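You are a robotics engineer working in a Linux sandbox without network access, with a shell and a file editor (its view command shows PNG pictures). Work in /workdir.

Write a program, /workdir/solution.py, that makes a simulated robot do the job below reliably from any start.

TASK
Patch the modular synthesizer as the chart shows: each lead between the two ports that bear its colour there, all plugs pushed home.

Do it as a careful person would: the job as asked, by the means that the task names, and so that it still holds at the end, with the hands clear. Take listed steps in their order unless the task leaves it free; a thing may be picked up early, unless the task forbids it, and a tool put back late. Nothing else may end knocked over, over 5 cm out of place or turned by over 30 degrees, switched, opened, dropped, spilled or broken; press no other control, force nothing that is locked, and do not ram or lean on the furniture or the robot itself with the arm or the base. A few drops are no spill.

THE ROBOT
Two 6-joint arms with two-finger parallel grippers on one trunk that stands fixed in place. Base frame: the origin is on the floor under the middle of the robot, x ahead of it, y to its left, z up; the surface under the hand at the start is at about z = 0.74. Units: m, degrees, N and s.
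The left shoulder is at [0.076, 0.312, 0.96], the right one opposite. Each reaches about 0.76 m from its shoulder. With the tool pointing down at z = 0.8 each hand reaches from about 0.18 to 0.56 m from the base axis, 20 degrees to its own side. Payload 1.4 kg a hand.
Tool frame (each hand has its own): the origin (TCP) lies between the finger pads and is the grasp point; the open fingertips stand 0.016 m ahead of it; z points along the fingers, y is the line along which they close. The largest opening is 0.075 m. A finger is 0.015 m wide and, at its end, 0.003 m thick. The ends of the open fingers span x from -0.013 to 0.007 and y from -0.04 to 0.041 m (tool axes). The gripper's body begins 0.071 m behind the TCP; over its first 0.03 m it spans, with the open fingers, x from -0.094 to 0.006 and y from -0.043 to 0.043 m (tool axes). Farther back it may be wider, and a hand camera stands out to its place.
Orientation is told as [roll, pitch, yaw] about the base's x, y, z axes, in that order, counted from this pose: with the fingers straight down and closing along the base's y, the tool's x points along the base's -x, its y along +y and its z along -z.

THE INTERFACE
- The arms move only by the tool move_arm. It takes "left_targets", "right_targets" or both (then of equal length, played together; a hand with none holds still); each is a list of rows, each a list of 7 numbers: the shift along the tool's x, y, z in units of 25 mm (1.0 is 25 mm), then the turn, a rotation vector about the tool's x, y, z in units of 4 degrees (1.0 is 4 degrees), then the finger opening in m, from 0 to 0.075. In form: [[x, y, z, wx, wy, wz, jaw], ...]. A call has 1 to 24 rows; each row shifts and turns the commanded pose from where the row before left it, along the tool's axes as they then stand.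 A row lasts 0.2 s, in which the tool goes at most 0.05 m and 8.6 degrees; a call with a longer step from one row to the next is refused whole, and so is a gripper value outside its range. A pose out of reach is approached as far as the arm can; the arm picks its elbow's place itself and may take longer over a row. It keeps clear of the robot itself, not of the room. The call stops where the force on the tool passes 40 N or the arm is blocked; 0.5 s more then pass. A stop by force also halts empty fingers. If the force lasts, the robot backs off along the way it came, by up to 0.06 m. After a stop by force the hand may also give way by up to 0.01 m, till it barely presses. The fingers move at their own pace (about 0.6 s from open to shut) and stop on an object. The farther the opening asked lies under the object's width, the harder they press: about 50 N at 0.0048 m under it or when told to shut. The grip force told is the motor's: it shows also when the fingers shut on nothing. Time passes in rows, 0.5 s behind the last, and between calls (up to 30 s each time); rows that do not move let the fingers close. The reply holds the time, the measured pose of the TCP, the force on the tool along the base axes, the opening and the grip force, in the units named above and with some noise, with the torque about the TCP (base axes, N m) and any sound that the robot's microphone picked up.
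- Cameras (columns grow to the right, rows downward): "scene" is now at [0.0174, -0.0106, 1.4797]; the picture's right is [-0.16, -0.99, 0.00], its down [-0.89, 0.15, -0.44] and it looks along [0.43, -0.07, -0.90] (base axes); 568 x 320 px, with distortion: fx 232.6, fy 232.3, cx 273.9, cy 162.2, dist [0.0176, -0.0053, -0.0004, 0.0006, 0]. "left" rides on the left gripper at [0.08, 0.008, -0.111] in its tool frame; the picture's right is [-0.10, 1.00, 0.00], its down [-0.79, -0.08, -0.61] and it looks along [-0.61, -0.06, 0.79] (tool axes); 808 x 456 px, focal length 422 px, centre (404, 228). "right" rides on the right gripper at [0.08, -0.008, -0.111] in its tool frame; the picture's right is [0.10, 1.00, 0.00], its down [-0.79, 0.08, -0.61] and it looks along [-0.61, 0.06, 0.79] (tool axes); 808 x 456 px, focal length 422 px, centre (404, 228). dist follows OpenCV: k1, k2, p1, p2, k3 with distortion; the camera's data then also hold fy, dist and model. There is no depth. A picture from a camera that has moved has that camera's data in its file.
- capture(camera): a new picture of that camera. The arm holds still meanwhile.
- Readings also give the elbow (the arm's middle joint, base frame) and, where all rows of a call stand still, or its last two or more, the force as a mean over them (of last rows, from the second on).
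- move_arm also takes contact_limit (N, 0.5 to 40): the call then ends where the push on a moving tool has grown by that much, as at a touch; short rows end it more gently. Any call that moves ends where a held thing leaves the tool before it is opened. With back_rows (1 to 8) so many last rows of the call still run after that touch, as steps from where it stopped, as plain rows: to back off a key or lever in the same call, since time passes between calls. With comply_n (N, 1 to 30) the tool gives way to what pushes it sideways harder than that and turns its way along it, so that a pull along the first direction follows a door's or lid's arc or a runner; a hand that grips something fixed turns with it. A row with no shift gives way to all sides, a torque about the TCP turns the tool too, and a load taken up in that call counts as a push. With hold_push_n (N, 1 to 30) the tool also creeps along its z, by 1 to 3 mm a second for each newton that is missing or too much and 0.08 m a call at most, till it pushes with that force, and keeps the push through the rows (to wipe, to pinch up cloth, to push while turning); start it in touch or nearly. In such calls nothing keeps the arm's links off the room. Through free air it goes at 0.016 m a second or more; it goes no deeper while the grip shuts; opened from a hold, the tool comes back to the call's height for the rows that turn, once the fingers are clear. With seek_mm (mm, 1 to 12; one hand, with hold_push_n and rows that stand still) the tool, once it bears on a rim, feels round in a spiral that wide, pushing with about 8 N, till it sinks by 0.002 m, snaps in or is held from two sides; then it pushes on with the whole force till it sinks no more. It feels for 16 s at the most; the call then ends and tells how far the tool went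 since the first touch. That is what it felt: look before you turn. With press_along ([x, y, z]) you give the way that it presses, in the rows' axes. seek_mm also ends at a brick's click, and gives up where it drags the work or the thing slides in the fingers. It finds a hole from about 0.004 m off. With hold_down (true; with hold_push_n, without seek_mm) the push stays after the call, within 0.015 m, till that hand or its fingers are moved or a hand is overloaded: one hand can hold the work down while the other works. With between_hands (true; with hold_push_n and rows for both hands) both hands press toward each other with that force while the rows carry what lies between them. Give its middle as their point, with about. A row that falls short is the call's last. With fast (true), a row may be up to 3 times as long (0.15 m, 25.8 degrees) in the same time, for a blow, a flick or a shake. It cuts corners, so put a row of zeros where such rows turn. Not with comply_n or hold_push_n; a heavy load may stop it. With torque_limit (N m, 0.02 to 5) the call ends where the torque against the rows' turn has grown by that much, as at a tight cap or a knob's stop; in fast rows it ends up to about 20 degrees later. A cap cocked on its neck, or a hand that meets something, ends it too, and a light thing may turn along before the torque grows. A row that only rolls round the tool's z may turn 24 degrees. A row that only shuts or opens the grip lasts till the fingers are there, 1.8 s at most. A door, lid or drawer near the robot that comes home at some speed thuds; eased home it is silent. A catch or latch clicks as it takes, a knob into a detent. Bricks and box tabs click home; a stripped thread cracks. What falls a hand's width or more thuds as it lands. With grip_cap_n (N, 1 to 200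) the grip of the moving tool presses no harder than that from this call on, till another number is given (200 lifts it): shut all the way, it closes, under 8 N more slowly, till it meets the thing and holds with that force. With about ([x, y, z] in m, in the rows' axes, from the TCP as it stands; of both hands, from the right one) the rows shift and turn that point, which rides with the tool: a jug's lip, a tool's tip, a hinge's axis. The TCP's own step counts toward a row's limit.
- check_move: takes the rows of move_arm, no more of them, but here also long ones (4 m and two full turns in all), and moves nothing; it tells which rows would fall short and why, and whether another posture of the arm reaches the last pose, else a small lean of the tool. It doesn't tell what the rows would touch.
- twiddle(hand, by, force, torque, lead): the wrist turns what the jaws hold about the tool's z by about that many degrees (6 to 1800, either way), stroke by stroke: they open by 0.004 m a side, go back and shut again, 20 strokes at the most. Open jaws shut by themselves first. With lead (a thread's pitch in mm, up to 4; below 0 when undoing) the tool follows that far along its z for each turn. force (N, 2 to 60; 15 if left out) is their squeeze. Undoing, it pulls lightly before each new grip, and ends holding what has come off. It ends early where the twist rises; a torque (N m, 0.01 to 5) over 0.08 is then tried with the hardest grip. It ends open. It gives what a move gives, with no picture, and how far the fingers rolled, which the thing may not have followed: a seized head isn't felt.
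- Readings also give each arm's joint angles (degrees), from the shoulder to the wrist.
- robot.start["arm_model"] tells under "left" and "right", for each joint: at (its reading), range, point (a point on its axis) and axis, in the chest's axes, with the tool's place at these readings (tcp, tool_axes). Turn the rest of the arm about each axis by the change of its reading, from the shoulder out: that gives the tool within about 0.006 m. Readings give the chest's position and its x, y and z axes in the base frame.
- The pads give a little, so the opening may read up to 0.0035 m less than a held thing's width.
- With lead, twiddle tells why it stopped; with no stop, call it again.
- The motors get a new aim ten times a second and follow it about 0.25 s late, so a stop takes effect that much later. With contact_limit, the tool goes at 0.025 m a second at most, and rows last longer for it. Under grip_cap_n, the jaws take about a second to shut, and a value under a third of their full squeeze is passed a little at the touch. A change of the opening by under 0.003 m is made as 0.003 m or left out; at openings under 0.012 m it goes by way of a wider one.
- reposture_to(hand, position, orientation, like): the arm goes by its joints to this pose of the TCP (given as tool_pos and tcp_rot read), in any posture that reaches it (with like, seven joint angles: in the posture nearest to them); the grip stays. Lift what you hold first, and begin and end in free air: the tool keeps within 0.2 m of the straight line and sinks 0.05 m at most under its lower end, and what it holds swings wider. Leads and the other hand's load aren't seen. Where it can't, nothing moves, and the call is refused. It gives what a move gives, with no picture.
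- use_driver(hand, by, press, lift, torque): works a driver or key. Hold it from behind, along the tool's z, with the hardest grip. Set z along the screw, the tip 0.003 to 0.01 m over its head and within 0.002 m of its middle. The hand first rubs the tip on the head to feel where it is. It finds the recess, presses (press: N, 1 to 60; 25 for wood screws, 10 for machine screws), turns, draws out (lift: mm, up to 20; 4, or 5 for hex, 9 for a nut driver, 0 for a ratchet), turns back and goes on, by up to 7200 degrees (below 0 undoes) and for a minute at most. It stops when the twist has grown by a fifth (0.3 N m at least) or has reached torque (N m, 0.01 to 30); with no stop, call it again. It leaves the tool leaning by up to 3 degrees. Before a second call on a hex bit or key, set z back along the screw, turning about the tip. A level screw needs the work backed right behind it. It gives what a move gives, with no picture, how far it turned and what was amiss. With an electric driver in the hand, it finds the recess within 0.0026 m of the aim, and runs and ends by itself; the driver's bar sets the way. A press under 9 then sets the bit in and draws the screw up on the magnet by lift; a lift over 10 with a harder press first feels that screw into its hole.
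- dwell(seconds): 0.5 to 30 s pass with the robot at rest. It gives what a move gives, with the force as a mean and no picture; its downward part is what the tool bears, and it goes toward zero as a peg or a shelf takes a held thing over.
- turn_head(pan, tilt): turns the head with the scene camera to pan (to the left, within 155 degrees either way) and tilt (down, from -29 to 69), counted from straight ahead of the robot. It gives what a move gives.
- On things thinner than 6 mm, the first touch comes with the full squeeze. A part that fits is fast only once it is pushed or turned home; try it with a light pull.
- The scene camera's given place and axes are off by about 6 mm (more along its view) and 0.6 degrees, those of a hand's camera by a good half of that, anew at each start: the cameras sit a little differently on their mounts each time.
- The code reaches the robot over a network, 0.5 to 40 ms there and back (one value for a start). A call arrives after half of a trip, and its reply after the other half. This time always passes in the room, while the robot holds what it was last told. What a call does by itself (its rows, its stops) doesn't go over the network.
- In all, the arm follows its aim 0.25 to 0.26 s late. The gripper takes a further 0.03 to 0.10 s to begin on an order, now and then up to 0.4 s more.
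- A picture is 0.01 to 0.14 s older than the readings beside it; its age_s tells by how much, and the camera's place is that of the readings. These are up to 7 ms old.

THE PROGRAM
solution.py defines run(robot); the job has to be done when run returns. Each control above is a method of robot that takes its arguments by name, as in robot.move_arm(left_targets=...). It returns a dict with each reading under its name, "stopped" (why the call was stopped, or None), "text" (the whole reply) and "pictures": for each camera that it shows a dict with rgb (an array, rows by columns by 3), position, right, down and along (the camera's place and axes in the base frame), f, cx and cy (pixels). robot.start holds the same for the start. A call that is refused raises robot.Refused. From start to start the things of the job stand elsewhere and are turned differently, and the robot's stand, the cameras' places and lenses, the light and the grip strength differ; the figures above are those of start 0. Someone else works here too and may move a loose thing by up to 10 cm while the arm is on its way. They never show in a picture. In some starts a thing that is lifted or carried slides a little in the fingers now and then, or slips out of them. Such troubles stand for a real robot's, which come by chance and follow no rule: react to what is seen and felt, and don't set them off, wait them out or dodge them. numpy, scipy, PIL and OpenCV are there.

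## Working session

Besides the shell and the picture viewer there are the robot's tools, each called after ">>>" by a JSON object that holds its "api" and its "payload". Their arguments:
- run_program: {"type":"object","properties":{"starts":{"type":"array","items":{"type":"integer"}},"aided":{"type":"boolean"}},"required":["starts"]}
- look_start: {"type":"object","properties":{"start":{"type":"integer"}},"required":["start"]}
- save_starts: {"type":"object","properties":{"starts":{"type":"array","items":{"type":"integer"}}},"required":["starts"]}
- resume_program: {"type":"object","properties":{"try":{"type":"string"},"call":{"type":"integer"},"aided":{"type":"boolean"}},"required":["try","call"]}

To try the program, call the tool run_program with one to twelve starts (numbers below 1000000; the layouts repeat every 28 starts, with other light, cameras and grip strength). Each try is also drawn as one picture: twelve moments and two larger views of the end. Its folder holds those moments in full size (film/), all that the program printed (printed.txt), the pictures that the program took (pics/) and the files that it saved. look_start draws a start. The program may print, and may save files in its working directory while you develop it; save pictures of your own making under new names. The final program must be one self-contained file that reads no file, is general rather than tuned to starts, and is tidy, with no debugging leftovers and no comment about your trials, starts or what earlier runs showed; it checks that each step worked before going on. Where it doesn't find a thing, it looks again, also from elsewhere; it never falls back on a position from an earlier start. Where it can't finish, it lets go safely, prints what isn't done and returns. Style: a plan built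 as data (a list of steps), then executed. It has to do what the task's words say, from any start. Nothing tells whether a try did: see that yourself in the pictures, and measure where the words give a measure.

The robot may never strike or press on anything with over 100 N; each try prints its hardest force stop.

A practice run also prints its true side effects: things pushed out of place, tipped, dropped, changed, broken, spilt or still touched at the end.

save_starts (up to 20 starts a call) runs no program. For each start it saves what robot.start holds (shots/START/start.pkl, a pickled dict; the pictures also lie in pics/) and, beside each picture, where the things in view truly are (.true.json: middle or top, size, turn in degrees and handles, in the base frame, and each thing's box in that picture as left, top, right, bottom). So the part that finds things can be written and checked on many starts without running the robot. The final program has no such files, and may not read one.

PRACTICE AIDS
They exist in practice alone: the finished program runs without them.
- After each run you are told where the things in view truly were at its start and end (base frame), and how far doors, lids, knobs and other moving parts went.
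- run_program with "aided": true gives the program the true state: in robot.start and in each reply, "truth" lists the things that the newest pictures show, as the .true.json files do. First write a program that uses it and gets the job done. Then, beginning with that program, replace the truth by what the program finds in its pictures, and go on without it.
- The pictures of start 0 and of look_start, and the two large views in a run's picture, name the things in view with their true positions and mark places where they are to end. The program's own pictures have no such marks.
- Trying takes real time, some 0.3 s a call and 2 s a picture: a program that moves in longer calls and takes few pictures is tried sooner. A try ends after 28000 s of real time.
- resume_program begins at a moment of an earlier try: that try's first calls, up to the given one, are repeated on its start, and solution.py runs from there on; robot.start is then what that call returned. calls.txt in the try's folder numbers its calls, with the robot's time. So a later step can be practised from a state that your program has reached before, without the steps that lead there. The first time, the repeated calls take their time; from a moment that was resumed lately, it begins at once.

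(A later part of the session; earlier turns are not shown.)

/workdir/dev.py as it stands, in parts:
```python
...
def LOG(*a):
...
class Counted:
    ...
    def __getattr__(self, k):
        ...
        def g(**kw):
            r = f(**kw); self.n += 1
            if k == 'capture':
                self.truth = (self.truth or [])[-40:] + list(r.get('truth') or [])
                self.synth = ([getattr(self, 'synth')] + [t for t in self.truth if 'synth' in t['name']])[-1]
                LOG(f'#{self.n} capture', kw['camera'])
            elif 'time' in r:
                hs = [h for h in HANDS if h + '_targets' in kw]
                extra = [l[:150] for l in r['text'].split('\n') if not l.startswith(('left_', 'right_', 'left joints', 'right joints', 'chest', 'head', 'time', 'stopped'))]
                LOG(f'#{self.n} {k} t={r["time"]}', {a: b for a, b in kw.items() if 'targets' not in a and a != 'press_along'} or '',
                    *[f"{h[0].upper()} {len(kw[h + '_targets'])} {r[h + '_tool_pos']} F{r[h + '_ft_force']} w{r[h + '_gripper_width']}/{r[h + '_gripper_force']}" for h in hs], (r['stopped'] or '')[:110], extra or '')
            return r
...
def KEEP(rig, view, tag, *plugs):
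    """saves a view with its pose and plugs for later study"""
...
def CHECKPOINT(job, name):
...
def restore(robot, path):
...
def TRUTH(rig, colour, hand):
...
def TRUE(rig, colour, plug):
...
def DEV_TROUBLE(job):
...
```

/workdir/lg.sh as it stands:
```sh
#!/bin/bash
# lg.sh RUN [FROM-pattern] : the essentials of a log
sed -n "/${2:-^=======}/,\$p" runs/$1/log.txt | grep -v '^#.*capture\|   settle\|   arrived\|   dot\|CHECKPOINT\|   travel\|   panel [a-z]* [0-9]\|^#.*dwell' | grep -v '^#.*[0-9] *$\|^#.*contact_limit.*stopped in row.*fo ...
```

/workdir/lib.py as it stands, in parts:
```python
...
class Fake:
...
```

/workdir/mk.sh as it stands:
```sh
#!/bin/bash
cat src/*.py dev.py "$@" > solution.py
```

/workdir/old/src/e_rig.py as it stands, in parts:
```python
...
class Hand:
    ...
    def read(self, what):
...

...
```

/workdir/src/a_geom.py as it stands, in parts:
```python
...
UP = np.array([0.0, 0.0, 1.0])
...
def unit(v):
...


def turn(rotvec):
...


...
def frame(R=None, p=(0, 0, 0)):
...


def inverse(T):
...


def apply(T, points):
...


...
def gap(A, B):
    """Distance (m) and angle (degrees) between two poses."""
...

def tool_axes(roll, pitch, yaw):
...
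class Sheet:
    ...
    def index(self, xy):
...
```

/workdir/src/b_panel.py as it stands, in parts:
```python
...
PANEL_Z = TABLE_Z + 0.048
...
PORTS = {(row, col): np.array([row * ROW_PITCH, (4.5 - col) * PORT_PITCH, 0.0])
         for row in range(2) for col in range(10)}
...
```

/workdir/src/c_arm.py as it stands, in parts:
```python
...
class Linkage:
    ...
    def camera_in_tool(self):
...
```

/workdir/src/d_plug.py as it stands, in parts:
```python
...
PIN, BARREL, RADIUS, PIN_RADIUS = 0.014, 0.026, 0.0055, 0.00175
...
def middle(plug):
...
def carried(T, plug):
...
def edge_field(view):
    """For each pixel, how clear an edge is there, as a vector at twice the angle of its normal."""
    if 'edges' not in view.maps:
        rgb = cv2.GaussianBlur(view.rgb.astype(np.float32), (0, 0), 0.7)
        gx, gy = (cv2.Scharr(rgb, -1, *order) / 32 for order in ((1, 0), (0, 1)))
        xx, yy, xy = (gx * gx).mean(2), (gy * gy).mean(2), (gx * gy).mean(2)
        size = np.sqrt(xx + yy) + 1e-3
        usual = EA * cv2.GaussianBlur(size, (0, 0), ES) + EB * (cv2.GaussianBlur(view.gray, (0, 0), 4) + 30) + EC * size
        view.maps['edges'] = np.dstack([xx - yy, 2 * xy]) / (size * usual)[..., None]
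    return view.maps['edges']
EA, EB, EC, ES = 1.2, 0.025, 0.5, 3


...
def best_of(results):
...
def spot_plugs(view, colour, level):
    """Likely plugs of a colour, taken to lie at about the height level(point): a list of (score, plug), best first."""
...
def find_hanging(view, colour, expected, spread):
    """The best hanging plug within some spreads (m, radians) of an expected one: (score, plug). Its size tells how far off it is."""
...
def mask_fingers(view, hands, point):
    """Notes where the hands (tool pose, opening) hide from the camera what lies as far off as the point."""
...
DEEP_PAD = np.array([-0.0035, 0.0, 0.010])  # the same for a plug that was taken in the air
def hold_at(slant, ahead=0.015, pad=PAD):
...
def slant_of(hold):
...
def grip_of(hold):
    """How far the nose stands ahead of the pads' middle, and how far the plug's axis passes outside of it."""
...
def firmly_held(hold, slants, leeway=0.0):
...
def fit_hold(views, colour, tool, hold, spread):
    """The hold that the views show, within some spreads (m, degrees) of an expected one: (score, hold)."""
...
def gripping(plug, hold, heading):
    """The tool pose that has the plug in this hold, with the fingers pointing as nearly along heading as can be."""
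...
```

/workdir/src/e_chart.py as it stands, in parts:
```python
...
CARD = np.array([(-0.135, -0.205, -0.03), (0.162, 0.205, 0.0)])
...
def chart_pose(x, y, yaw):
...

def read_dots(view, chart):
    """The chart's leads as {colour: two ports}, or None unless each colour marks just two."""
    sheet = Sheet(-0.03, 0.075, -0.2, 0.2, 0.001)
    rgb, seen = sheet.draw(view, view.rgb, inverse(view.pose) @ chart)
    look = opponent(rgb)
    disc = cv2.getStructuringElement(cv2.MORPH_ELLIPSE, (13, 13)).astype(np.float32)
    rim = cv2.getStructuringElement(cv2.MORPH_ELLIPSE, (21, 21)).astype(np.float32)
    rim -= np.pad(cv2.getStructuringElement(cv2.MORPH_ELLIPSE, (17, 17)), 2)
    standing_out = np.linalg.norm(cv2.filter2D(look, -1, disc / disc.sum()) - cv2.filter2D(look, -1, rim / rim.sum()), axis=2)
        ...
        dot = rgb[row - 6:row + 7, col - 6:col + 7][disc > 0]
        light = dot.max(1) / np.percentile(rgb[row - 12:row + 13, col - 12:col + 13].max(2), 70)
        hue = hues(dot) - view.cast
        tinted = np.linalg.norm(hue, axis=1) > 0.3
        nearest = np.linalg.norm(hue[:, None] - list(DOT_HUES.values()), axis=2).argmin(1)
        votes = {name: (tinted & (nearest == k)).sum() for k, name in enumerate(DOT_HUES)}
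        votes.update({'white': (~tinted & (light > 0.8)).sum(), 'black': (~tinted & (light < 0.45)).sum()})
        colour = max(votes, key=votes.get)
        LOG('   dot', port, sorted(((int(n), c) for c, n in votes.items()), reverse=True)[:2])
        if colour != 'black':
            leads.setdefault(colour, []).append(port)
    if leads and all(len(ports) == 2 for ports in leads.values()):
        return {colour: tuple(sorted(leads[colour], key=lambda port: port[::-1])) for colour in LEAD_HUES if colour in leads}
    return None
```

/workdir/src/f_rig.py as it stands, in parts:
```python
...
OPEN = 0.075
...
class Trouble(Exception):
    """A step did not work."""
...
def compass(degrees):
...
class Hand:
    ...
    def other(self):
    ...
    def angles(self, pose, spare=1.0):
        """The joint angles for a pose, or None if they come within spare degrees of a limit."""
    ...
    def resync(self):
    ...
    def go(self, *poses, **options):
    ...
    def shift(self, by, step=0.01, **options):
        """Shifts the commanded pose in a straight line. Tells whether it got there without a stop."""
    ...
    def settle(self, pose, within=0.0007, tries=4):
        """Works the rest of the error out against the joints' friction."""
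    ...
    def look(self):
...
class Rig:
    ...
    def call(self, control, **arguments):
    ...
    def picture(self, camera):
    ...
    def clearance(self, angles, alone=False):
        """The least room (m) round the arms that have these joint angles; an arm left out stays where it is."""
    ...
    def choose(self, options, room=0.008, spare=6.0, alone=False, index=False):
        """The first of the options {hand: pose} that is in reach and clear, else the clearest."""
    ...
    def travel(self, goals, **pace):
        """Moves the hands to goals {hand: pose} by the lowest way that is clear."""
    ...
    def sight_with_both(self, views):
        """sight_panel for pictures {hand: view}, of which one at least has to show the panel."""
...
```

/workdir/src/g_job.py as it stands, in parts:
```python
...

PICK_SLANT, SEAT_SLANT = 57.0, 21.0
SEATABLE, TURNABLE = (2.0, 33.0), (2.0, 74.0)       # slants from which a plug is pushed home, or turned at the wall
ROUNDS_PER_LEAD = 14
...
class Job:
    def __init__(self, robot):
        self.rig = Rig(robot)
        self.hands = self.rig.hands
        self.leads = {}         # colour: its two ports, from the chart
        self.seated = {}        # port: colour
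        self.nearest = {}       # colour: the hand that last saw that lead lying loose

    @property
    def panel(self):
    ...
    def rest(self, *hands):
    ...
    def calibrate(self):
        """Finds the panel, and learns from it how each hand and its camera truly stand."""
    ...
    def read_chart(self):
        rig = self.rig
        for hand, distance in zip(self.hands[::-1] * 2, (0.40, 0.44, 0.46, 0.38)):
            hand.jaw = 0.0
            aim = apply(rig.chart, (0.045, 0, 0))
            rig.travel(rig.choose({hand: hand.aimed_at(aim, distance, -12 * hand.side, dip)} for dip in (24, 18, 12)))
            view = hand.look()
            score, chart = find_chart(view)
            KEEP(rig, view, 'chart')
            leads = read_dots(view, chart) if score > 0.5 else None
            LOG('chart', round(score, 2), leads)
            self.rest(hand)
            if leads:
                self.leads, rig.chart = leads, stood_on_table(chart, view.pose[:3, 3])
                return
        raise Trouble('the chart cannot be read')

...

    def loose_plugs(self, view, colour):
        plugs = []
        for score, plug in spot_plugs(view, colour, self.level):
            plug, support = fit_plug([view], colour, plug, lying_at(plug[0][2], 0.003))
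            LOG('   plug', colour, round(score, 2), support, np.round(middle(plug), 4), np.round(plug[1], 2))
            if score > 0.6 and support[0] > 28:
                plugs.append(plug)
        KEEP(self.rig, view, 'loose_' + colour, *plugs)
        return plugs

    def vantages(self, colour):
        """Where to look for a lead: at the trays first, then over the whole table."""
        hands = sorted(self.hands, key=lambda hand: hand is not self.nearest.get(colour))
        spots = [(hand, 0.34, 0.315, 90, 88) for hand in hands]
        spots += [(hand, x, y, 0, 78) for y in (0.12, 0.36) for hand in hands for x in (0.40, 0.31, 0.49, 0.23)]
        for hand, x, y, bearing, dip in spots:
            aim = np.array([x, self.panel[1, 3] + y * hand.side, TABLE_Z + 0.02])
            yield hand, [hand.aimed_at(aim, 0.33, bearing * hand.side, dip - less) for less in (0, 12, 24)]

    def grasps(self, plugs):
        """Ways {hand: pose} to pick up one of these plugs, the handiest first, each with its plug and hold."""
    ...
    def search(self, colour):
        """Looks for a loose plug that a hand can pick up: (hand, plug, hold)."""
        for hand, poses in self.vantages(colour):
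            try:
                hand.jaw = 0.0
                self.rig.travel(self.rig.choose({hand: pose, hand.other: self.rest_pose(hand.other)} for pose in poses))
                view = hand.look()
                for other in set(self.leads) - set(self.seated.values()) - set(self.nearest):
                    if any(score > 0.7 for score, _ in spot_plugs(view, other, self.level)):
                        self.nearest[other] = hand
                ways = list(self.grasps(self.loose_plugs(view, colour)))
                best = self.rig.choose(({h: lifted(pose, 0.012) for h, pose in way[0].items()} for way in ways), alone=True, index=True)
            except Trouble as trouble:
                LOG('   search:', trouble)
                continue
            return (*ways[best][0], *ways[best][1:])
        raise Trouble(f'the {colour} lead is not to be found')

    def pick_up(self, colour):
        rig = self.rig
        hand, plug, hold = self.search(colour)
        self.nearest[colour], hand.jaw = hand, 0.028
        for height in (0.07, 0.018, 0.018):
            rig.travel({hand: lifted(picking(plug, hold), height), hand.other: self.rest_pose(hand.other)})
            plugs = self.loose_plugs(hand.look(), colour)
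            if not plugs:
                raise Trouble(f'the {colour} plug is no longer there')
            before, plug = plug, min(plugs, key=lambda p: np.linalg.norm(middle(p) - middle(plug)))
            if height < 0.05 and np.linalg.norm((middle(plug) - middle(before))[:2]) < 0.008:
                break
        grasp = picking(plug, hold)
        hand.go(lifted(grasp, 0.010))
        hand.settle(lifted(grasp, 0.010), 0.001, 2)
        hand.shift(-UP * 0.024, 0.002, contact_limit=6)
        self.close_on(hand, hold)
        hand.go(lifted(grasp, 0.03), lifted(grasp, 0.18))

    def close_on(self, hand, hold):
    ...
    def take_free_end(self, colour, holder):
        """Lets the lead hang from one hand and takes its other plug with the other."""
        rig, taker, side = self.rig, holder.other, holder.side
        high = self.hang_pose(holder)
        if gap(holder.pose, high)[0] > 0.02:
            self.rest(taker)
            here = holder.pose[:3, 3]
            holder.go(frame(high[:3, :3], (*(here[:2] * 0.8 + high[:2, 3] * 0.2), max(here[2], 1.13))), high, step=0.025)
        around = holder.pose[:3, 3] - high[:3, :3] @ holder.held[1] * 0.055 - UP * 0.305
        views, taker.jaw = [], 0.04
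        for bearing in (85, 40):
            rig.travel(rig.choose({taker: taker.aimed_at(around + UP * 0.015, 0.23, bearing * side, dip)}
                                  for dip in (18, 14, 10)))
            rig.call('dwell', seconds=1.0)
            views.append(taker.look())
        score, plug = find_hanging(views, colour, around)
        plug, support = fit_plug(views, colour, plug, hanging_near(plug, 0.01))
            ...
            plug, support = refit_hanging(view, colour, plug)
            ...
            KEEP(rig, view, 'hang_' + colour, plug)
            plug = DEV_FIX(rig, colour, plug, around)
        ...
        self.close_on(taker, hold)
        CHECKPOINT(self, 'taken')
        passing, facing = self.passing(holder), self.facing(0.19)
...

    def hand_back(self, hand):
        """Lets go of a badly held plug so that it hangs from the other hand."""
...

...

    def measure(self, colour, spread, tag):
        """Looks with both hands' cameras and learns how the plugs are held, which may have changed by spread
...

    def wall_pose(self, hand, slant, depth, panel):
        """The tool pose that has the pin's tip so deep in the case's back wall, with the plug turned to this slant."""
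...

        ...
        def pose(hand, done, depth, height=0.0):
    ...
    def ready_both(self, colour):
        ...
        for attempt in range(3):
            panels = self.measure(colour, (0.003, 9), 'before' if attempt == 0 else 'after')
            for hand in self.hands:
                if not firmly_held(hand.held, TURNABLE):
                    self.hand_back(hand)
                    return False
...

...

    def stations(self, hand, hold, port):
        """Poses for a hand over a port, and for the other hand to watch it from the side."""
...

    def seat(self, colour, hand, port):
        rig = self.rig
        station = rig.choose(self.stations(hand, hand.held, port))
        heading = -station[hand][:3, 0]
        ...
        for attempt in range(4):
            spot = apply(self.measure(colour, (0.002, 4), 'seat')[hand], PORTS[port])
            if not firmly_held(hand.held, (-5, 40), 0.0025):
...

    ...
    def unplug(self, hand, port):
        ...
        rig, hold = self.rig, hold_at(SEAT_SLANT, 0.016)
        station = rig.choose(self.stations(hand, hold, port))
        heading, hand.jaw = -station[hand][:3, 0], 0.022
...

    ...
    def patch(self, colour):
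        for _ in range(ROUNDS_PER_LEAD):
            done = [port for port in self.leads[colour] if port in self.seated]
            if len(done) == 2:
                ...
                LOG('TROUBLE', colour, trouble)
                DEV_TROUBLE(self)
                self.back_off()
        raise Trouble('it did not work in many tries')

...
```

```bash
cd /workdir && python - <<'EOF'
import re
p='src/d_plug.py'; s=open(p).read()
s=s.replace("usual = EA * cv2.GaussianBlur(size, (0, 0), ES) + EB * (cv2.GaussianBlur(view.gray, (0, 0), 4) + 30) + EC * size","usual = 1.2 * cv2.GaussianBlur(size, (0, 0), 3) + 0.025 * (cv2.GaussianBlur(view.gray, (0, 0), 4) + 30) + size / 2")
s=s.replace("EA, EB, EC, ES = 1.2, 0.025, 0.5, 3\n","")
open(p,'w').write(s)

p='src/e_chart.py'; s=open(p).read()
s=s.replace('''def read_dots(view, chart):''','''def behind_chart(chart, eye, point):
    """Whether the card stands between an eye and a point."""
    eye, point = apply(inverse(chart), [eye, point])
    crossing = eye + (point - eye) * eye[2] / (eye[2] - point[2])
    return point[2] < 0.01 and np.all((crossing[:2] > CARD[0, :2] - 0.02) & (crossing[:2] < CARD[1, :2] + 0.02))


def read_dots(view, chart):''')
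s=s.replace("        LOG('   dot', port, sorted(((int(n), c) for c, n in votes.items()), reverse=True)[:2])\n","")
open(p,'w').write(s)

p='src/g_job.py'; s=open(p).read()
def cut(a,b,new):
    global s
    i=s.index(a); j=s.index(b,i); s=s[:i]+new+s[j:]
s=s.replace("PICK_SLANT, SEAT_SLANT = 57.0, 21.0","PICK_SLANT, TAKE_SLANT, SEAT_SLANT = 57.0, 63.0, 21.0")
s=s.replace("        self.nearest = {}       # colour: the hand that last saw that lead lying loose\n","        self.nearest = {}       # colour: the hand that last saw that lead lying loose\n        self.setbacks = 0       # with the lead in work; each one changes the way in which it is tried again\n")
cut("    def loose_plugs(","    def vantages(",'''    def loose_plugs(self, view, colour, least=0.5):
        """The plugs of a colour that a picture shows lying about."""
        found = [(score, plug) for score, plug in spot_plugs(view, colour, self.level)
                 if score > 0.4 and not behind_chart(self.rig.chart, view.pose[:3, 3], middle(plug))]
        for score, plug in found: LOG('   plug', colour, round(score, 2), np.round(middle(plug), 4), np.round(plug[1], 2), TRUE(self.rig, colour, plug))
        return [plug for score, plug in found if score > max(least, 0.85 * found[0][0])]

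''')
s=s.replace('''                for other in set(self.leads) - set(self.seated.values()) - set(self.nearest):
                    if any(score > 0.7 for score, _ in spot_plugs(view, other, self.level)):
                        self.nearest[other] = hand
                ways = list(self.grasps(self.loose_plugs(view, colour)))
''','''                for other in set(self.leads) - set(self.seated.values()) - set(self.nearest) - {colour}:
                    if len(self.loose_plugs(view, other)) == 2:
                        self.nearest[other] = hand
                plugs = self.loose_plugs(view, colour)
                KEEP(self.rig, view, 'loose_' + colour, *plugs)
                ways = list(self.grasps(plugs))
''')
s=s.replace('''            plugs = self.loose_plugs(hand.look(), colour)
''','''            view = hand.look()
            mask_fingers(view, [(hand.pose, hand.width)], middle(plug))
            plugs = self.loose_plugs(view, colour, 0.45)
            KEEP(rig, view, 'loose_' + colour, *plugs)
''')
cut("        around = holder.pose[:3, 3] - high","        CHECKPOINT(self, 'taken')",'''        around = holder.pose[:3, 3] - high[:3, :3] @ holder.held[1] * 0.055 + (0.018, 0.012 * side, -0.315)
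        heading = compass((60, 45, 75)[self.setbacks % 3] * side)
        try:
            self.catch(colour, taker, (around, -UP), heading)
        except Trouble:
            taker.resync()
            taker.shift(-heading * np.clip((taker.pose[:3, 3] - around) @ heading + 0.1, 0, 0.1), 0.02)
            raise
''')
s=s.replace('''    def hand_back(self, hand):''','''    def catch(self, colour, hand, plug, heading):
        """Closes in along a heading on a plug that hangs about where it is expected, and grips it."""
        hold, around = hold_at(TAKE_SLANT, 0.0165, DEEP_PAD), plug[0]

        def sight(spread):
            view = hand.look()
            mask_fingers(view, [(hand.pose, hand.width)], middle(plug))
            score, found = find_hanging(view, colour, plug, spread)
            LOG('   hanging', round(score, 2), np.round((found[0] - around) * 1000, 1), np.round(found[1], 2), np.round((middle(carried(inverse(hand.pose), found)) - middle(hold)) * 1000, 1), TRUE(self.rig, colour, found))
            KEEP(self.rig, view, 'hang_' + colour, found)
            if score < 0.4:
                raise Trouble('the hanging plug is not to be seen')
            way = unit(found[1] - heading * np.clip(found[1] @ heading, -0.12, 0.12))
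            return middle(found) + way * BARREL / 2, way

        hand.jaw = OPEN
        self.rig.travel({hand: frame(p=0.02 * UP - 0.09 * heading) @ gripping(plug, hold, heading)})
        self.rig.call('dwell', seconds=0.7)
        plug = sight((0.025, 0.15))
        hand.jaw = 0.04
        for short in (0.045, 0.004, 0.0, 0.0):
            hand.go(frame(p=-short * heading) @ gripping(plug, hold, heading), step=0.015)
            plug = sight((0.007, 0.06))
            if gap(gripping(plug, hold, heading), hand.pose)[0] < 0.007:
                break
        hand.settle(frame(p=middle(plug) - middle(carried(hand.pose, hold))) @ hand.pose, 0.001, 3)
        self.close_on(hand, hold)

    def hand_back(self, hand):''')
cut("    def measure(","    def wall_pose(",'''    def measure(self, colour, hands, spread, tag):
        """Looks with both cameras and learns how these hands hold their plugs, which may have changed by spread
        (m, degrees). Gives the panel's pose as each hand has to take it, and the hands whose plugs were not seen."""
        views = {hand: hand.look() for hand in self.hands}
        panels = self.rig.sight_with_both(views)
        tools = {hand: view.pose @ inverse(hand.link.camera_in_tool()) for hand, view in views.items()}
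        unseen = []
        for hand in hands:
            for view in views.values():
                mask_fingers(view, [(tools[h], h.width) for h in self.hands], middle(carried(tools[hand], hand.held)))
            score, hold = fit_hold(list(views.values()), colour, tools[hand], hand.held, spread)
            if score < 0.45:
                score, hold = best_of([(score, hold), fit_hold(list(views.values()), colour, tools[hand], hand.held, (0.005, 22))])
            if score > 0.33:
                hand.held = hold
            else:
                unseen.append(hand)
            LOG('   hold', hand.name, round(score, 2), np.round(hold[0] * 1000, 1), round(slant_of(hold), 1), np.round(np.array(grip_of(hold)) * 1000, 1), TRUTH(self.rig, colour, hand))
            for view in views.values(): KEEP(self.rig, view, f'{tag}_{colour}_{hand.name}', carried(tools[hand], hold))
        return panels, unseen

''')
s=s.replace('''            panels = self.measure(colour, (0.003, 9), 'before' if attempt == 0 else 'after')
            for hand in self.hands:
                if not firmly_held(hand.held, TURNABLE):
''','''            panels, unseen = self.measure(colour, self.hands, (0.003, 9), 'before' if attempt == 0 else 'after')
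            for hand in self.hands:
                if hand in unseen or not firmly_held(hand.held, TURNABLE):
''')
cut("    def stations(","    def seat(",'''    def station(self, hand, hold, port):
        """Poses for a hand over a port, with room to rock a plug in, and for the other hand to watch from the side."""
        side, spot = hand.side, apply(self.panel, PORTS[port])
        options = [{hand: gripping((spot + UP * 0.024, -UP), hold, compass(-heading * side)),
                    hand.other: frame(tool_axes(0, -18, bearing * side), spot + (ahead, -apart * side, 0.09))}
                   for heading in (35, 50, 20, 65)
                   for apart, ahead, bearing in ((0.15, 0, 45), (0.17, 0, 45), (0.15, 0.03, 60), (0.17, -0.03, 40))]
        rocked = frame(turn(np.radians([0, -8, 0])), (0, 0, 0.018))
        return options[self.rig.choose(({**o, hand: o[hand] @ rocked} for o in options), room=0.018, index=True)]

''')
s=s.replace("rig.choose(self.stations(hand, hand.held, port))","self.station(hand, hand.held, port)").replace("rig.choose(self.stations(hand, hold, port))","self.station(hand, hold, port)")
s=s.replace("spot = apply(self.measure(colour, (0.002, 4), 'seat')[hand], PORTS[port])","spot = apply(self.measure(colour, [hand], (0.002, 4), 'seat')[0][hand], PORTS[port])")
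s=s.replace('''        for _ in range(ROUNDS_PER_LEAD):
''','''        self.setbacks = 0
        for _ in range(ROUNDS_PER_LEAD):
''').replace('''                DEV_TROUBLE(self)
''','''                DEV_TROUBLE(self)
                self.setbacks += 1
''')
open(p,'w').write(s)
p='dev.py'; s=open(p).read()
s=s.replace("'chest', 'head', 'time', 'stopped'))","'chest', 'head', 'time', 'stopped', 'stops so far'))")
open(p,'w').write(s)
EOF
cat > t4.py <<'EOF'
from lib import *
import time
ck=sorted(glob.glob('runs/034_start0/ck_*over.pkl'))
job=restore(Fake(),ck[0]); rig=job.rig
P0=job.panel.copy()
leads={'red':((0,0),(1,2)),'orange':((1,0),(0,3)),'yellow':((0,2),(1,4)),'green':((0,1),(1,6)),'blue':((1,5),(0,7)),'purple':((0,4),(1,8)),'white':((0,6),(1,9))}
for x,y in ((0.267,0),(0.267,-0.108),(0.31,-0.05),(0.375,0),(0.375,-0.108)):
    rig.calibration.rough[-1]=frame(p=(x,y,PANEL_Z)); rig.chart=chart_pose(x+0.19,y,0)
    out=[]
    for c,ports in leads.items():
        for hand,port in zip(job.hands,ports):
            try:
                t=time.time(); o=job.station(hand,hold_at(24),port); h=-o[hand][:3,0]
                rocked = frame(turn(np.radians([0, -8, 0])), (0, 0, 0.018))
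                d=o[hand.other][:3,3]-apply(job.panel,PORTS[port])
                out.append(f"{np.degrees(np.arctan2(h[1],h[0])):.0f}/{d[0]*100:.0f},{abs(d[1])*100:.0f}:{rig.clearance({hand:hand.angles(o[hand]@rocked),hand.other:hand.other.angles(o[hand.other])})*1000:.0f}")
            except Trouble as e: out.append('--')
    print(x,y,*out)
print(np.round(rig.chart[:3,3],3), np.round(restore(Fake(),ck[0]).rig.chart[:3,3]-P0[:3,3],3))
EOF
python t4.py
```

```text
0.267 0 -65/0,15:10 65/0,15:26 -65/0,15:34 65/0,15:12 -65/0,15:11 50/0,15:18 -65/0,15:11 50/0,15:20 -65/0,15:23 65/0,15:15 -65/0,15:12 50/0,15:21 -65/0,15:11 50/0,15:22
0.267 -0.108 -65/0,15:9 65/0,15:24 -65/0,15:35 65/0,15:12 -65/0,15:9 50/0,15:18 -65/0,15:9 50/0,15:20 -65/0,15:25 65/0,15:14 -65/0,15:9 50/0,15:21 -65/0,15:9 50/0,15:21
0.31 -0.05 -50/0,15:22 35/0,15:34 -35/0,15:34 50/0,15:24 -50/0,15:23 35/0,15:35 -50/0,15:23 35/0,15:35 -35/0,15:34 50/0,15:27 -50/0,15:23 35/0,15:34 -50/0,15:22 35/0,15:34
0.375 0 -35/0,15:35 35/0,15:38 -35/0,15:35 35/0,15:36 -35/0,15:35 35/0,15:37 -35/0,15:35 35/0,15:36 -35/0,15:37 35/0,15:35 -35/0,15:36 35/0,15:36 -35/0,15:36 35/0,15:35
0.375 -0.108 -35/0,15:36 35/0,15:37 -35/0,15:36 35/0,15:36 -35/0,15:36 35/0,15:36 -35/0,15:36 35/0,15:35 -35/0,15:36 35/0,15:35 -35/0,15:36 35/0,15:35 -35/0,15:36 35/0,15:35
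[ 0.638 -0.108  0.866] [ 0.28  -0.008  0.078]
```

```bash
cd /workdir && sed -i 's/for heading in (35, 50, 20, 65)$/for heading in (35, 50, 65, 80, 20)/' src/g_job.py && python t4.py | head -2 && cat > x1.py <<'EOF'

def run(robot):
    job = Job(Counted(robot))
    job.calibrate(); job.read_chart(); CHECKPOINT(job, 'ready')
    for colour in job.leads:
        LOG('=======', colour)
        job.patch(colour)
        job.rest(); job.rig.picture('scene'); CHECKPOINT(job, 'after_' + colour)
EOF
./mk.sh x1.py
```

```text
0.267 0 -80/0,15:33 65/0,15:26 -65/0,15:34 80/0,15:26 -80/0,15:34 50/0,15:18 -80/0,15:34 50/0,15:20 -65/0,15:23 80/0,15:34 -80/0,15:24 50/0,15:21 -80/0,15:24 50/0,15:22
0.267 -0.108 -80/0,15:35 65/0,15:24 -65/0,15:35 80/0,15:25 -80/0,15:35 50/0,15:18 -80/0,15:35 50/0,15:20 -65/0,15:25 80/0,15:33 -80/0,15:25 50/0,15:21 -80/0,15:26 50/0,15:21
```

>>> {"api": "run_program", "payload": {"starts": [0,5,8,13], "aided": true}}

```text
start 0: the program ran to its end; ended at 643 s after 490 calls; force stops 0; side effects: none; picture: runs/035_start0/film.png
truly, at the start (base frame, m): red patch lead middle [0.325, 0.353, 0.751]; red plug middle [0.306, 0.256, 0.754], turned 31.0 degrees; red plug middle [0.344, 0.256, 0.754], turned 89.0 degrees; orange patch lead middle [0.398, 0.353, 0.751]; orange plug middle [0.378, 0.256, 0.754], turned 38.0 degrees; orange plug middle [0.416, 0.256, 0.754], turned 161.0 degrees; yellow patch lead middle [0.36, -0.352, 0.751]; yellow plug middle [0.34, -0.256, 0.754], turned 92.0 degrees; yellow plug middle [0.378, -0.256, 0.754], turned 144.0 degrees; green patch lead middle [0.43, -0.352, 0.751]; green plug middle [0.41, -0.255, 0.754], turned 165.0 degrees; green plug middle [0.448, -0.255, 0.754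], turned 21.0 degrees; blue patch lead middle [0.254, 0.353, 0.751]; blue plug middle [0.234, 0.256, 0.754], turned 37.0 degrees; blue plug middle [0.272, 0.256, 0.754], turned 50.0 degrees; purple patch lead middle [0.22, -0.353, 0.751]
truly, at the end (base frame, m): red patch lead middle [0.404, 0.127, 0.813]; red plug middle [0.367, 0.075, 0.799], turned 111.0 degrees; red plug middle [0.336, 0.139, 0.799], turned 151.0 degrees; orange patch lead middle [0.395, 0.077, 0.822]; orange plug middle [0.372, 0.136, 0.799], turned 141.0 degrees; orange plug middle [0.328, 0.048, 0.799], turned 90.0 degrees; yellow patch lead middle [0.389, 0.027, 0.825]; yellow plug middle [0.361, 0.014, 0.799], turned 43.0 degrees; yellow plug middle [0.331, 0.078, 0.799], turned 87.0 degrees; green patch lead middle [0.382, 0.03, 0.836]; green plug middle [0.355, -0.047, 0.799], turned 44.0 degrees; green plug middle [0.334, 0.109, 0.799], turned 85.0 degrees; blue patch lead middle [0.388, -0.043, 0.828]; blue plug middle [0.316, -0.074, 0.799], turned 126.0 degrees; blue plug middle [0.358, -0.016, 0.799], turned 143.0 degrees; purple patch lead middle [0.381, -0.044, 0.856]

start 5: the program crashed; ended at 663 s after 494 calls; force stops 0; side effects: blue patch a is still touched; blue patch b is still touched; blue patch is still touched; picture: runs/035_start5/film.png
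truly, at the start (base frame, m): red patch lead middle [0.375, 0.355, 0.751]; red plug middle [0.349, 0.26, 0.754], turned 27.0 degrees; red plug middle [0.387, 0.257, 0.754], turned 85.0 degrees; orange patch lead middle [0.448, 0.349, 0.751]; orange plug middle [0.421, 0.254, 0.754], turned 34.0 degrees; orange plug middle [0.459, 0.251, 0.754], turned 157.0 degrees; yellow patch lead middle [0.399, -0.413, 0.751]; yellow plug middle [0.374, -0.318, 0.754], turned 95.0 degrees; yellow plug middle [0.412, -0.315, 0.754], turned 147.0 degrees; green patch lead middle [0.469, -0.409, 0.751]; green plug middle [0.444, -0.313, 0.754], turned 168.0 degrees; green plug middle [0.482, -0.311, 0.754], turned 25.0 degrees; blue patch lead middle [0.304, 0.361, 0.751]; blue plug middle [0.278, 0.265, 0.754], turned 33.0 degrees; blue plug middle [0.315, 0.263, 0.754], turned 45.0 degrees; purple patch lead middle [0.26, -0.422, 0.751]
truly, at the end (base frame, m): red patch lead middle [0.385, 0.048, 0.818]; red plug middle [0.338, 0.079, 0.799], turned 150.0 degrees; red plug middle [0.372, 0.016, 0.799], turned 94.0 degrees; orange patch lead middle [0.379, 0.024, 0.811]; orange plug middle [0.374, 0.077, 0.799], turned 155.0 degrees; orange plug middle [0.335, -0.013, 0.799], turned 96.0 degrees; yellow patch lead middle [0.395, -0.031, 0.829]; yellow plug middle [0.369, -0.045, 0.799], turned 46.0 degrees; yellow plug middle [0.336, 0.017, 0.799], turned 89.0 degrees; green patch lead middle [0.39, -0.03, 0.839]; green plug middle [0.368, -0.106, 0.799], turned 29.0 degrees; green plug middle [0.337, 0.048, 0.799], turned 88.0 degrees; blue patch lead middle [0.382, -0.027, 0.975]; blue plug middle [0.329, -0.122, 0.969], turned 96.0 degrees; blue plug middle [0.334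, 0.059, 0.966], turned 145.0 degrees; purple patch lead middle [0.26, -0.422, 0.751]
Traceback (most recent call last):
  File "solution.py", line 1626, in run
    job.patch(colour)
    ~~~~~~~~~^^^^^^^^
  File "solution.py", line 1526, in patch
    raise Trouble('it did not work in many tries')
<run_path>.Trouble: it did not work in many tries

start 8: the program ran to its end; ended at 693 s after 512 calls; force stops 0; side effects: none; picture: runs/035_start8/film.png
truly, at the start (base frame, m): red patch lead middle [0.36, 0.347, 0.751]; red plug middle [0.346, 0.249, 0.754], turned 34.0 degrees; red plug middle [0.384, 0.251, 0.754], turned 92.0 degrees; orange patch lead middle [0.433, 0.35, 0.751]; orange plug middle [0.418, 0.253, 0.754], turned 41.0 degrees; orange plug middle [0.456, 0.254, 0.754], turned 164.0 degrees; yellow patch lead middle [0.39, -0.416, 0.751]; yellow plug middle [0.368, -0.32, 0.754], turned 94.0 degrees; yellow plug middle [0.406, -0.319, 0.754], turned 145.0 degrees; green patch lead middle [0.46, -0.414, 0.751]; green plug middle [0.438, -0.318, 0.754], turned 166.0 degrees; green plug middle [0.476, -0.316, 0.754], turned 23.0 degrees; blue patch lead middle [0.289, 0.344, 0.751]; blue plug middle [0.274, 0.246, 0.754], turned 40.0 degrees; blue plug middle [0.312, 0.248, 0.754], turned 52.0 degrees; purple patch lead middle [0.25, -0.42, 0.751]
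truly, at the end (base frame, m): red patch lead middle [0.415, 0.053, 0.816]; red plug middle [0.364, 0.081, 0.799], turned 135.0 degrees; orange patch lead middle [0.429, 0.028, 0.819]; orange plug middle [0.364, -0.011, 0.799], turned 93.0 degrees; yellow patch lead middle [0.419, -0.03, 0.822]; yellow plug middle [0.4, -0.041, 0.799], turned 43.0 degrees; yellow plug middle [0.364, 0.019, 0.799], turned 88.0 degrees; green patch lead middle [0.42, -0.026, 0.83]; green plug middle [0.4, -0.102, 0.799], turned 44.0 degrees; green plug middle [0.364, 0.05, 0.799], turned 87.0 degrees; blue patch lead middle [0.434, -0.107, 0.822]; blue plug middle [0.364, -0.133, 0.799], turned 112.0 degrees; blue plug middle [0.4, -0.072, 0.799], turned 136.0 degrees; purple patch lead middle [0.432, -0.101, 0.843]; purple plug middle [0.364, -0.041, 0.799], turned 66.0 degrees; purple plug middle [0.4, -0.163, 0.799], turned 43.0 degrees

start 13: the program crashed; ended at 670 s after 471 calls; force stops 0; side effects: blue patch b is still touched; blue patch is still touched; picture: runs/035_start13/film.png
truly, at the start (base frame, m): red patch lead middle [0.355, 0.31, 0.751]; red plug middle [0.352, 0.211, 0.754], turned 41.0 degrees; red plug middle [0.39, 0.217, 0.754], turned 99.0 degrees; orange patch lead middle [0.427, 0.321, 0.751]; orange plug middle [0.423, 0.223, 0.754], turned 48.0 degrees; orange plug middle [0.461, 0.229, 0.754], turned 171.0 degrees; yellow patch lead middle [0.375, -0.428, 0.751]; yellow plug middle [0.367, -0.33, 0.754], turned 85.0 degrees; yellow plug middle [0.405, -0.334, 0.754], turned 137.0 degrees; green patch lead middle [0.445, -0.436, 0.751]; green plug middle [0.437, -0.337, 0.754], turned 158.0 degrees; green plug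 middle [0.474, -0.341, 0.754], turned 15.0 degrees; blue patch lead middle [0.285, 0.299, 0.751]; blue plug middle [0.281, 0.2, 0.754], turned 47.0 degrees; blue plug middle [0.319, 0.206, 0.754], turned 59.0 degrees; purple patch lead middle [0.236, -0.412, 0.751]
truly, at the end (base frame, m): red patch lead middle [0.391, 0.053, 0.816]; red plug middle [0.34, 0.085, 0.799], turned 134.0 degrees; red plug middle [0.368, 0.02, 0.799], turned 94.0 degrees; orange patch lead middle [0.39, 0.028, 0.821]; orange plug middle [0.375, 0.08, 0.799], turned 153.0 degrees; orange plug middle [0.328, -0.006, 0.799], turned 94.0 degrees; yellow patch lead middle [0.388, -0.023, 0.826]; yellow plug middle [0.36, -0.041, 0.799], turned 49.0 degrees; yellow plug middle [0.332, 0.024, 0.799], turned 90.0 degrees; green patch lead middle [0.383, -0.028, 0.838]; green plug middle [0.352, -0.101, 0.799], turned 30.0 degrees; green plug middle [0.336, 0.055, 0.799], turned 88.0 degrees; blue patch lead middle [0.38, 0.175, 1.109]; blue plug middle [0.377, 0.168, 0.949], turned 127.0 degrees; blue plug middle [0.364, 0.149, 1.209], turned -147.0 degrees; purple patch lead middle [0.236, -0.412, 0.751]
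Traceback (most recent call last):
  File "solution.py", line 1626, in run
    job.patch(colour)
    ~~~~~~~~~^^^^^^^^
  File "solution.py", line 1526, in patch
    raise Trouble('it did not work in many tries')
<run_path>.Trouble: it did not work in many tries
```

View /workdir/runs/035_start0/film.png

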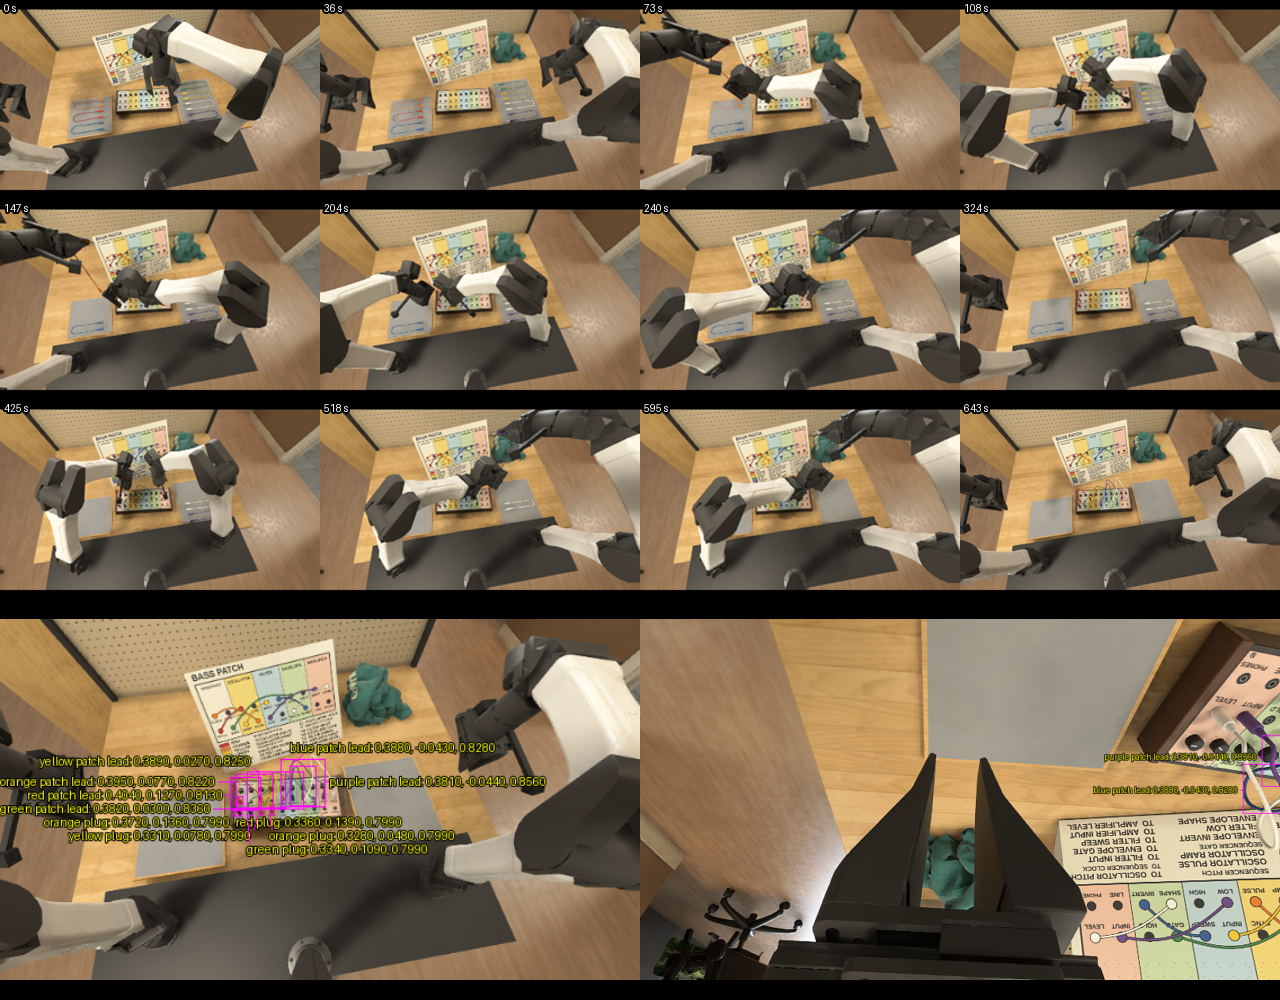

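```bash
cd /workdir; for s in 0 5 8 13; do echo "--- $s"; grep -c . runs/035_start$s/log.txt; grep 'TROUBLE\|=======\|pop\|thud\|out of reach\|PANEL MOVED' runs/035_start$s/log.txt | cut -c1-150 | tr '\n' ';'; echo; done; ./lg.sh 035_start5 '======= blue' 170 | head -60
```

```text
--- 0
1136
======= red;======= orange;======= yellow;======= green;======= blue;======= purple;======= white;
--- 5
1099
======= red;======= orange;======= yellow;======= green;======= blue;
--- 8
1179
======= red;======= orange;======= yellow;======= green;======= blue;======= purple;======= white;
--- 13
1063
======= red;======= orange;======= yellow;======= green;TROUBLE green the plug does not go home;======= blue;TROUBLE blue the hanging plug is not to be seen;
======= blue
   plug blue 0.57 [0.3179 0.2549 0.7504] [-0.1  -0.99  0.03] true d [-13.   -2.5   4.6] tilt 90
   plug blue 0.56 [0.2797 0.2592 0.7513] [-0.1  -0.99  0.04] true d [25.1 -6.8  3.7] tilt 90
   plug blue 0.63 [0.3181 0.257  0.7519] [-0.13 -0.99  0.05] true d [-13.3  -4.6   3.1] tilt 90
   plug blue 0.63 [0.2796 0.2612 0.7513] [-0.12 -0.99  0.02] true d [25.2 -8.8  3.7] tilt 90
   plug blue 0.62 [0.3182 0.2569 0.7528] [-0.11 -0.99  0.06] true d [-13.3  -4.5   2.2] tilt 90
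   plug blue 0.62 [0.28   0.2613 0.7528] [-0.12 -0.99 -0.02] true d [24.9 -8.9  2.2] tilt 90
   hanging 0.59 [-0.8  2.5  0. ] [-0.05 -0.13 -0.99] [-30.6   8.1  90.9] true d [-15.8  -7.1  -3.3] tilt 4
   hanging 0.65 [ 0.7  8.1 -0.3] [-0.   -0.05 -1.  ] [-19.5  -1.3  43.2] true d [-16.6 -11.6  -3.1] tilt 4
   hanging 0.65 [-1.   4.1 -1. ] [ 0.01 -0.02 -1.  ] [ 2.6 -3.9 -1. ] true d [-14.8  -7.2  -2.4] tilt 4
   hold left 0.53 [ 6.4 -0.1 20.9] 55.2 [13.7  1.4] tilt 43.0 true d [-6.6 -1.1 -1.8] tilt 44
   hold right 0.58 [12.9  0.2 11. ] 67.0 [15.2 -7.5] tilt 54.9 true d [ 0.6 -3.2 -0. ] tilt 54
   short [4.5 3.5]
   short [0.4 1.8]
   short [0.3 0.9]
   hold left 0.64 [ 0.7 -0.3 25.9] 28.2 [14.5  2.4] tilt 16.5 true d [-5.7 -0.9 -2.2] tilt 18
   hold right 0.6 [ 7.   0.  16.7] 29.3 [ 9.5 -7.3] tilt 17.8 true d [ 2.4 -2.8 -3.8] tilt 22
   hanging 0.6 [51.   0.3  8.7] [ 0.03  0.25 -0.97] [-44.4 -47.6 103.4] true d [-26.6 -20.6  -3.7] tilt 23
   hanging 0.65 [ 44.5 -11.3   9.4] [-0.04  0.06 -1.  ] [-14.1  -1.2  30.3] true d [-20.  -12.5  -4.8] tilt 23
   hanging 0.48 [ 39.5 -15.2   6.3] [-0.06  0.03 -1.  ] [ 6.  -1.4 -0.9] true d [-15.4  -8.9  -1.7] tilt 23
   hold left 0.64 [ 0.6 -0.4 26.1] 27.7 [14.7  2.5] tilt 15.7 true d [-5.3 -2.5 -2.4] tilt 18
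   hold right 0.55 [11.1 -0.  11.5] 39.4 [  9.2 -12. ] tilt 27.5 true d [ 1.3 -2.9 -1. ] tilt 29
   hanging 0.63 [49.3 -4.   7.5] [ 0.03  0.22 -0.98] [-41.8 -48.9 100. ] true d [-25.3 -19.   -3.9] tilt 23
   hanging 0.59 [ 44.3 -12.6   8.3] [ 0.    0.08 -1.  ] [-15.5  -1.7  32.1] true d [-19.7 -14.1  -4.9] tilt 23
   hanging 0.48 [ 39.6 -17.6   4.4] [-0.04  0.02 -1.  ] [ 7.9 -1.9 -1.3] true d [-15.4  -9.9  -1.1] tilt 23
   hanging 0.52 [ 39.  -18.7   5.8] [-0.05  0.02 -1.  ] [ 1.7 -3.5 -3.2] true d [-15.   -8.9  -2.5] tilt 23
   hold left 0.65 [ 0.6 -0.1 26.1] 28.7 [14.6  2.7] tilt 16.7 true d [-6.1 -2.3 -1. ] tilt 18
   hold right 0.6 [12.7  0.2 12.1] 41.1 [ 11.  -12.5] tilt 29.4 true d [ 0.7 -1.9 -1.3] tilt 28
   hanging 0.64 [47.6 -6.6  7.5] [ 0.04  0.23 -0.97] [-39.8 -48.8  96.9] true d [-24.4 -18.8  -3. ] tilt 23
   hanging 0.59 [ 41.8 -18.5   7.7] [-0.01  0.08 -1.  ] [-13.3  -4.1  29.4] true d [-18.3 -10.9  -3.5] tilt 23
   hanging 0.46 [ 38.  -20.4   5.8] [-0.05 -0.   -1.  ] [ 2.3 -1.8 -1.3] true d [-14.9 -10.   -1.6] tilt 23
   hold left 0.65 [ 0.7  0.  26.1] 29.1 [14.6  2.7] tilt 17.4 true d [-6.5 -1.3 -1. ] tilt 18
   hold right 0.58 [11.4  0.1 11.8] 40.2 [  9.7 -11.9] tilt 28.3 true d [ 1.4 -2.8 -1.3] tilt 28
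   hanging 0.64 [48.2 -6.8  8. ] [ 0.04  0.24 -0.97] [-39.2 -48.1  95.9] true d [-24.9 -18.4  -3.4] tilt 23
   hanging 0.68 [ 42.2 -17.4   8.6] [-0.01  0.07 -1.  ] [-14.5  -2.1  30.1] true d [-18.6 -10.9  -4.4] tilt 23
   hanging 0.47 [ 38.5 -19.3   5.3] [-0.05  0.02 -1.  ] [ 3.7 -1.6 -1.1] true d [-15.4  -9.7  -1.1] tilt 23
   hold left 0.63 [ 0.9 -0.1 26.3] 28.3 [15.   2.4] tilt 16.5 true d [-6.2 -1.4 -2.2] tilt 18
   hold right 0.54 [10.3  0.2 10.9] 41.0 [  8.5 -11.6] tilt 29.3 true d [ 1.  -2.4 -0.4] tilt 28
   hanging 0.59 [49.  -6.4  7.7] [ 0.04  0.27 -0.96] [-40.3 -51.1  95.9] true d [-24.9 -18.7  -3.4] tilt 24
   hanging 0.64 [ 43.1 -17.3   8.2] [-0.01  0.08 -1.  ] [-14.7  -3.1  29.9] true d [-18.7 -11.2  -4.3] tilt 23
   hanging 0.52 [ 38.9 -20.6   4.9] [-0.04  0.03 -1.  ] [ 4.5 -2.6 -1.5] true d [-14.8  -8.6  -1. ] tilt 23
   hold left 0.67 [ 0.9 -0.2 26. ] 28.8 [14.6  2.5] tilt 16.9 true d [-6.1 -2.  -1.8] tilt 18
   hold right 0.57 [11.1  0.1 11.5] 41.2 [  9.6 -11.7] tilt 29.4 true d [ 0.2 -2.6 -1.3] tilt 28
   hanging 0.6 [49.7 -4.8  7.5] [ 0.02  0.23 -0.97] [-42.  -50.1  98.2] true d [-26.1 -21.   -3.3] tilt 24
   hanging 0.57 [ 42.8 -17.9   8.3] [-0.03  0.06 -1.  ] [-14.5  -2.5  26.6] true d [-18.9 -11.2  -4.5] tilt 24
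   hanging 0.48 [ 38.7 -20.1   5.9] [-0.06  0.   -1.  ] [ 5.  -2.6 -0.5] true d [-15.2 -10.7  -2.1] tilt 23
```

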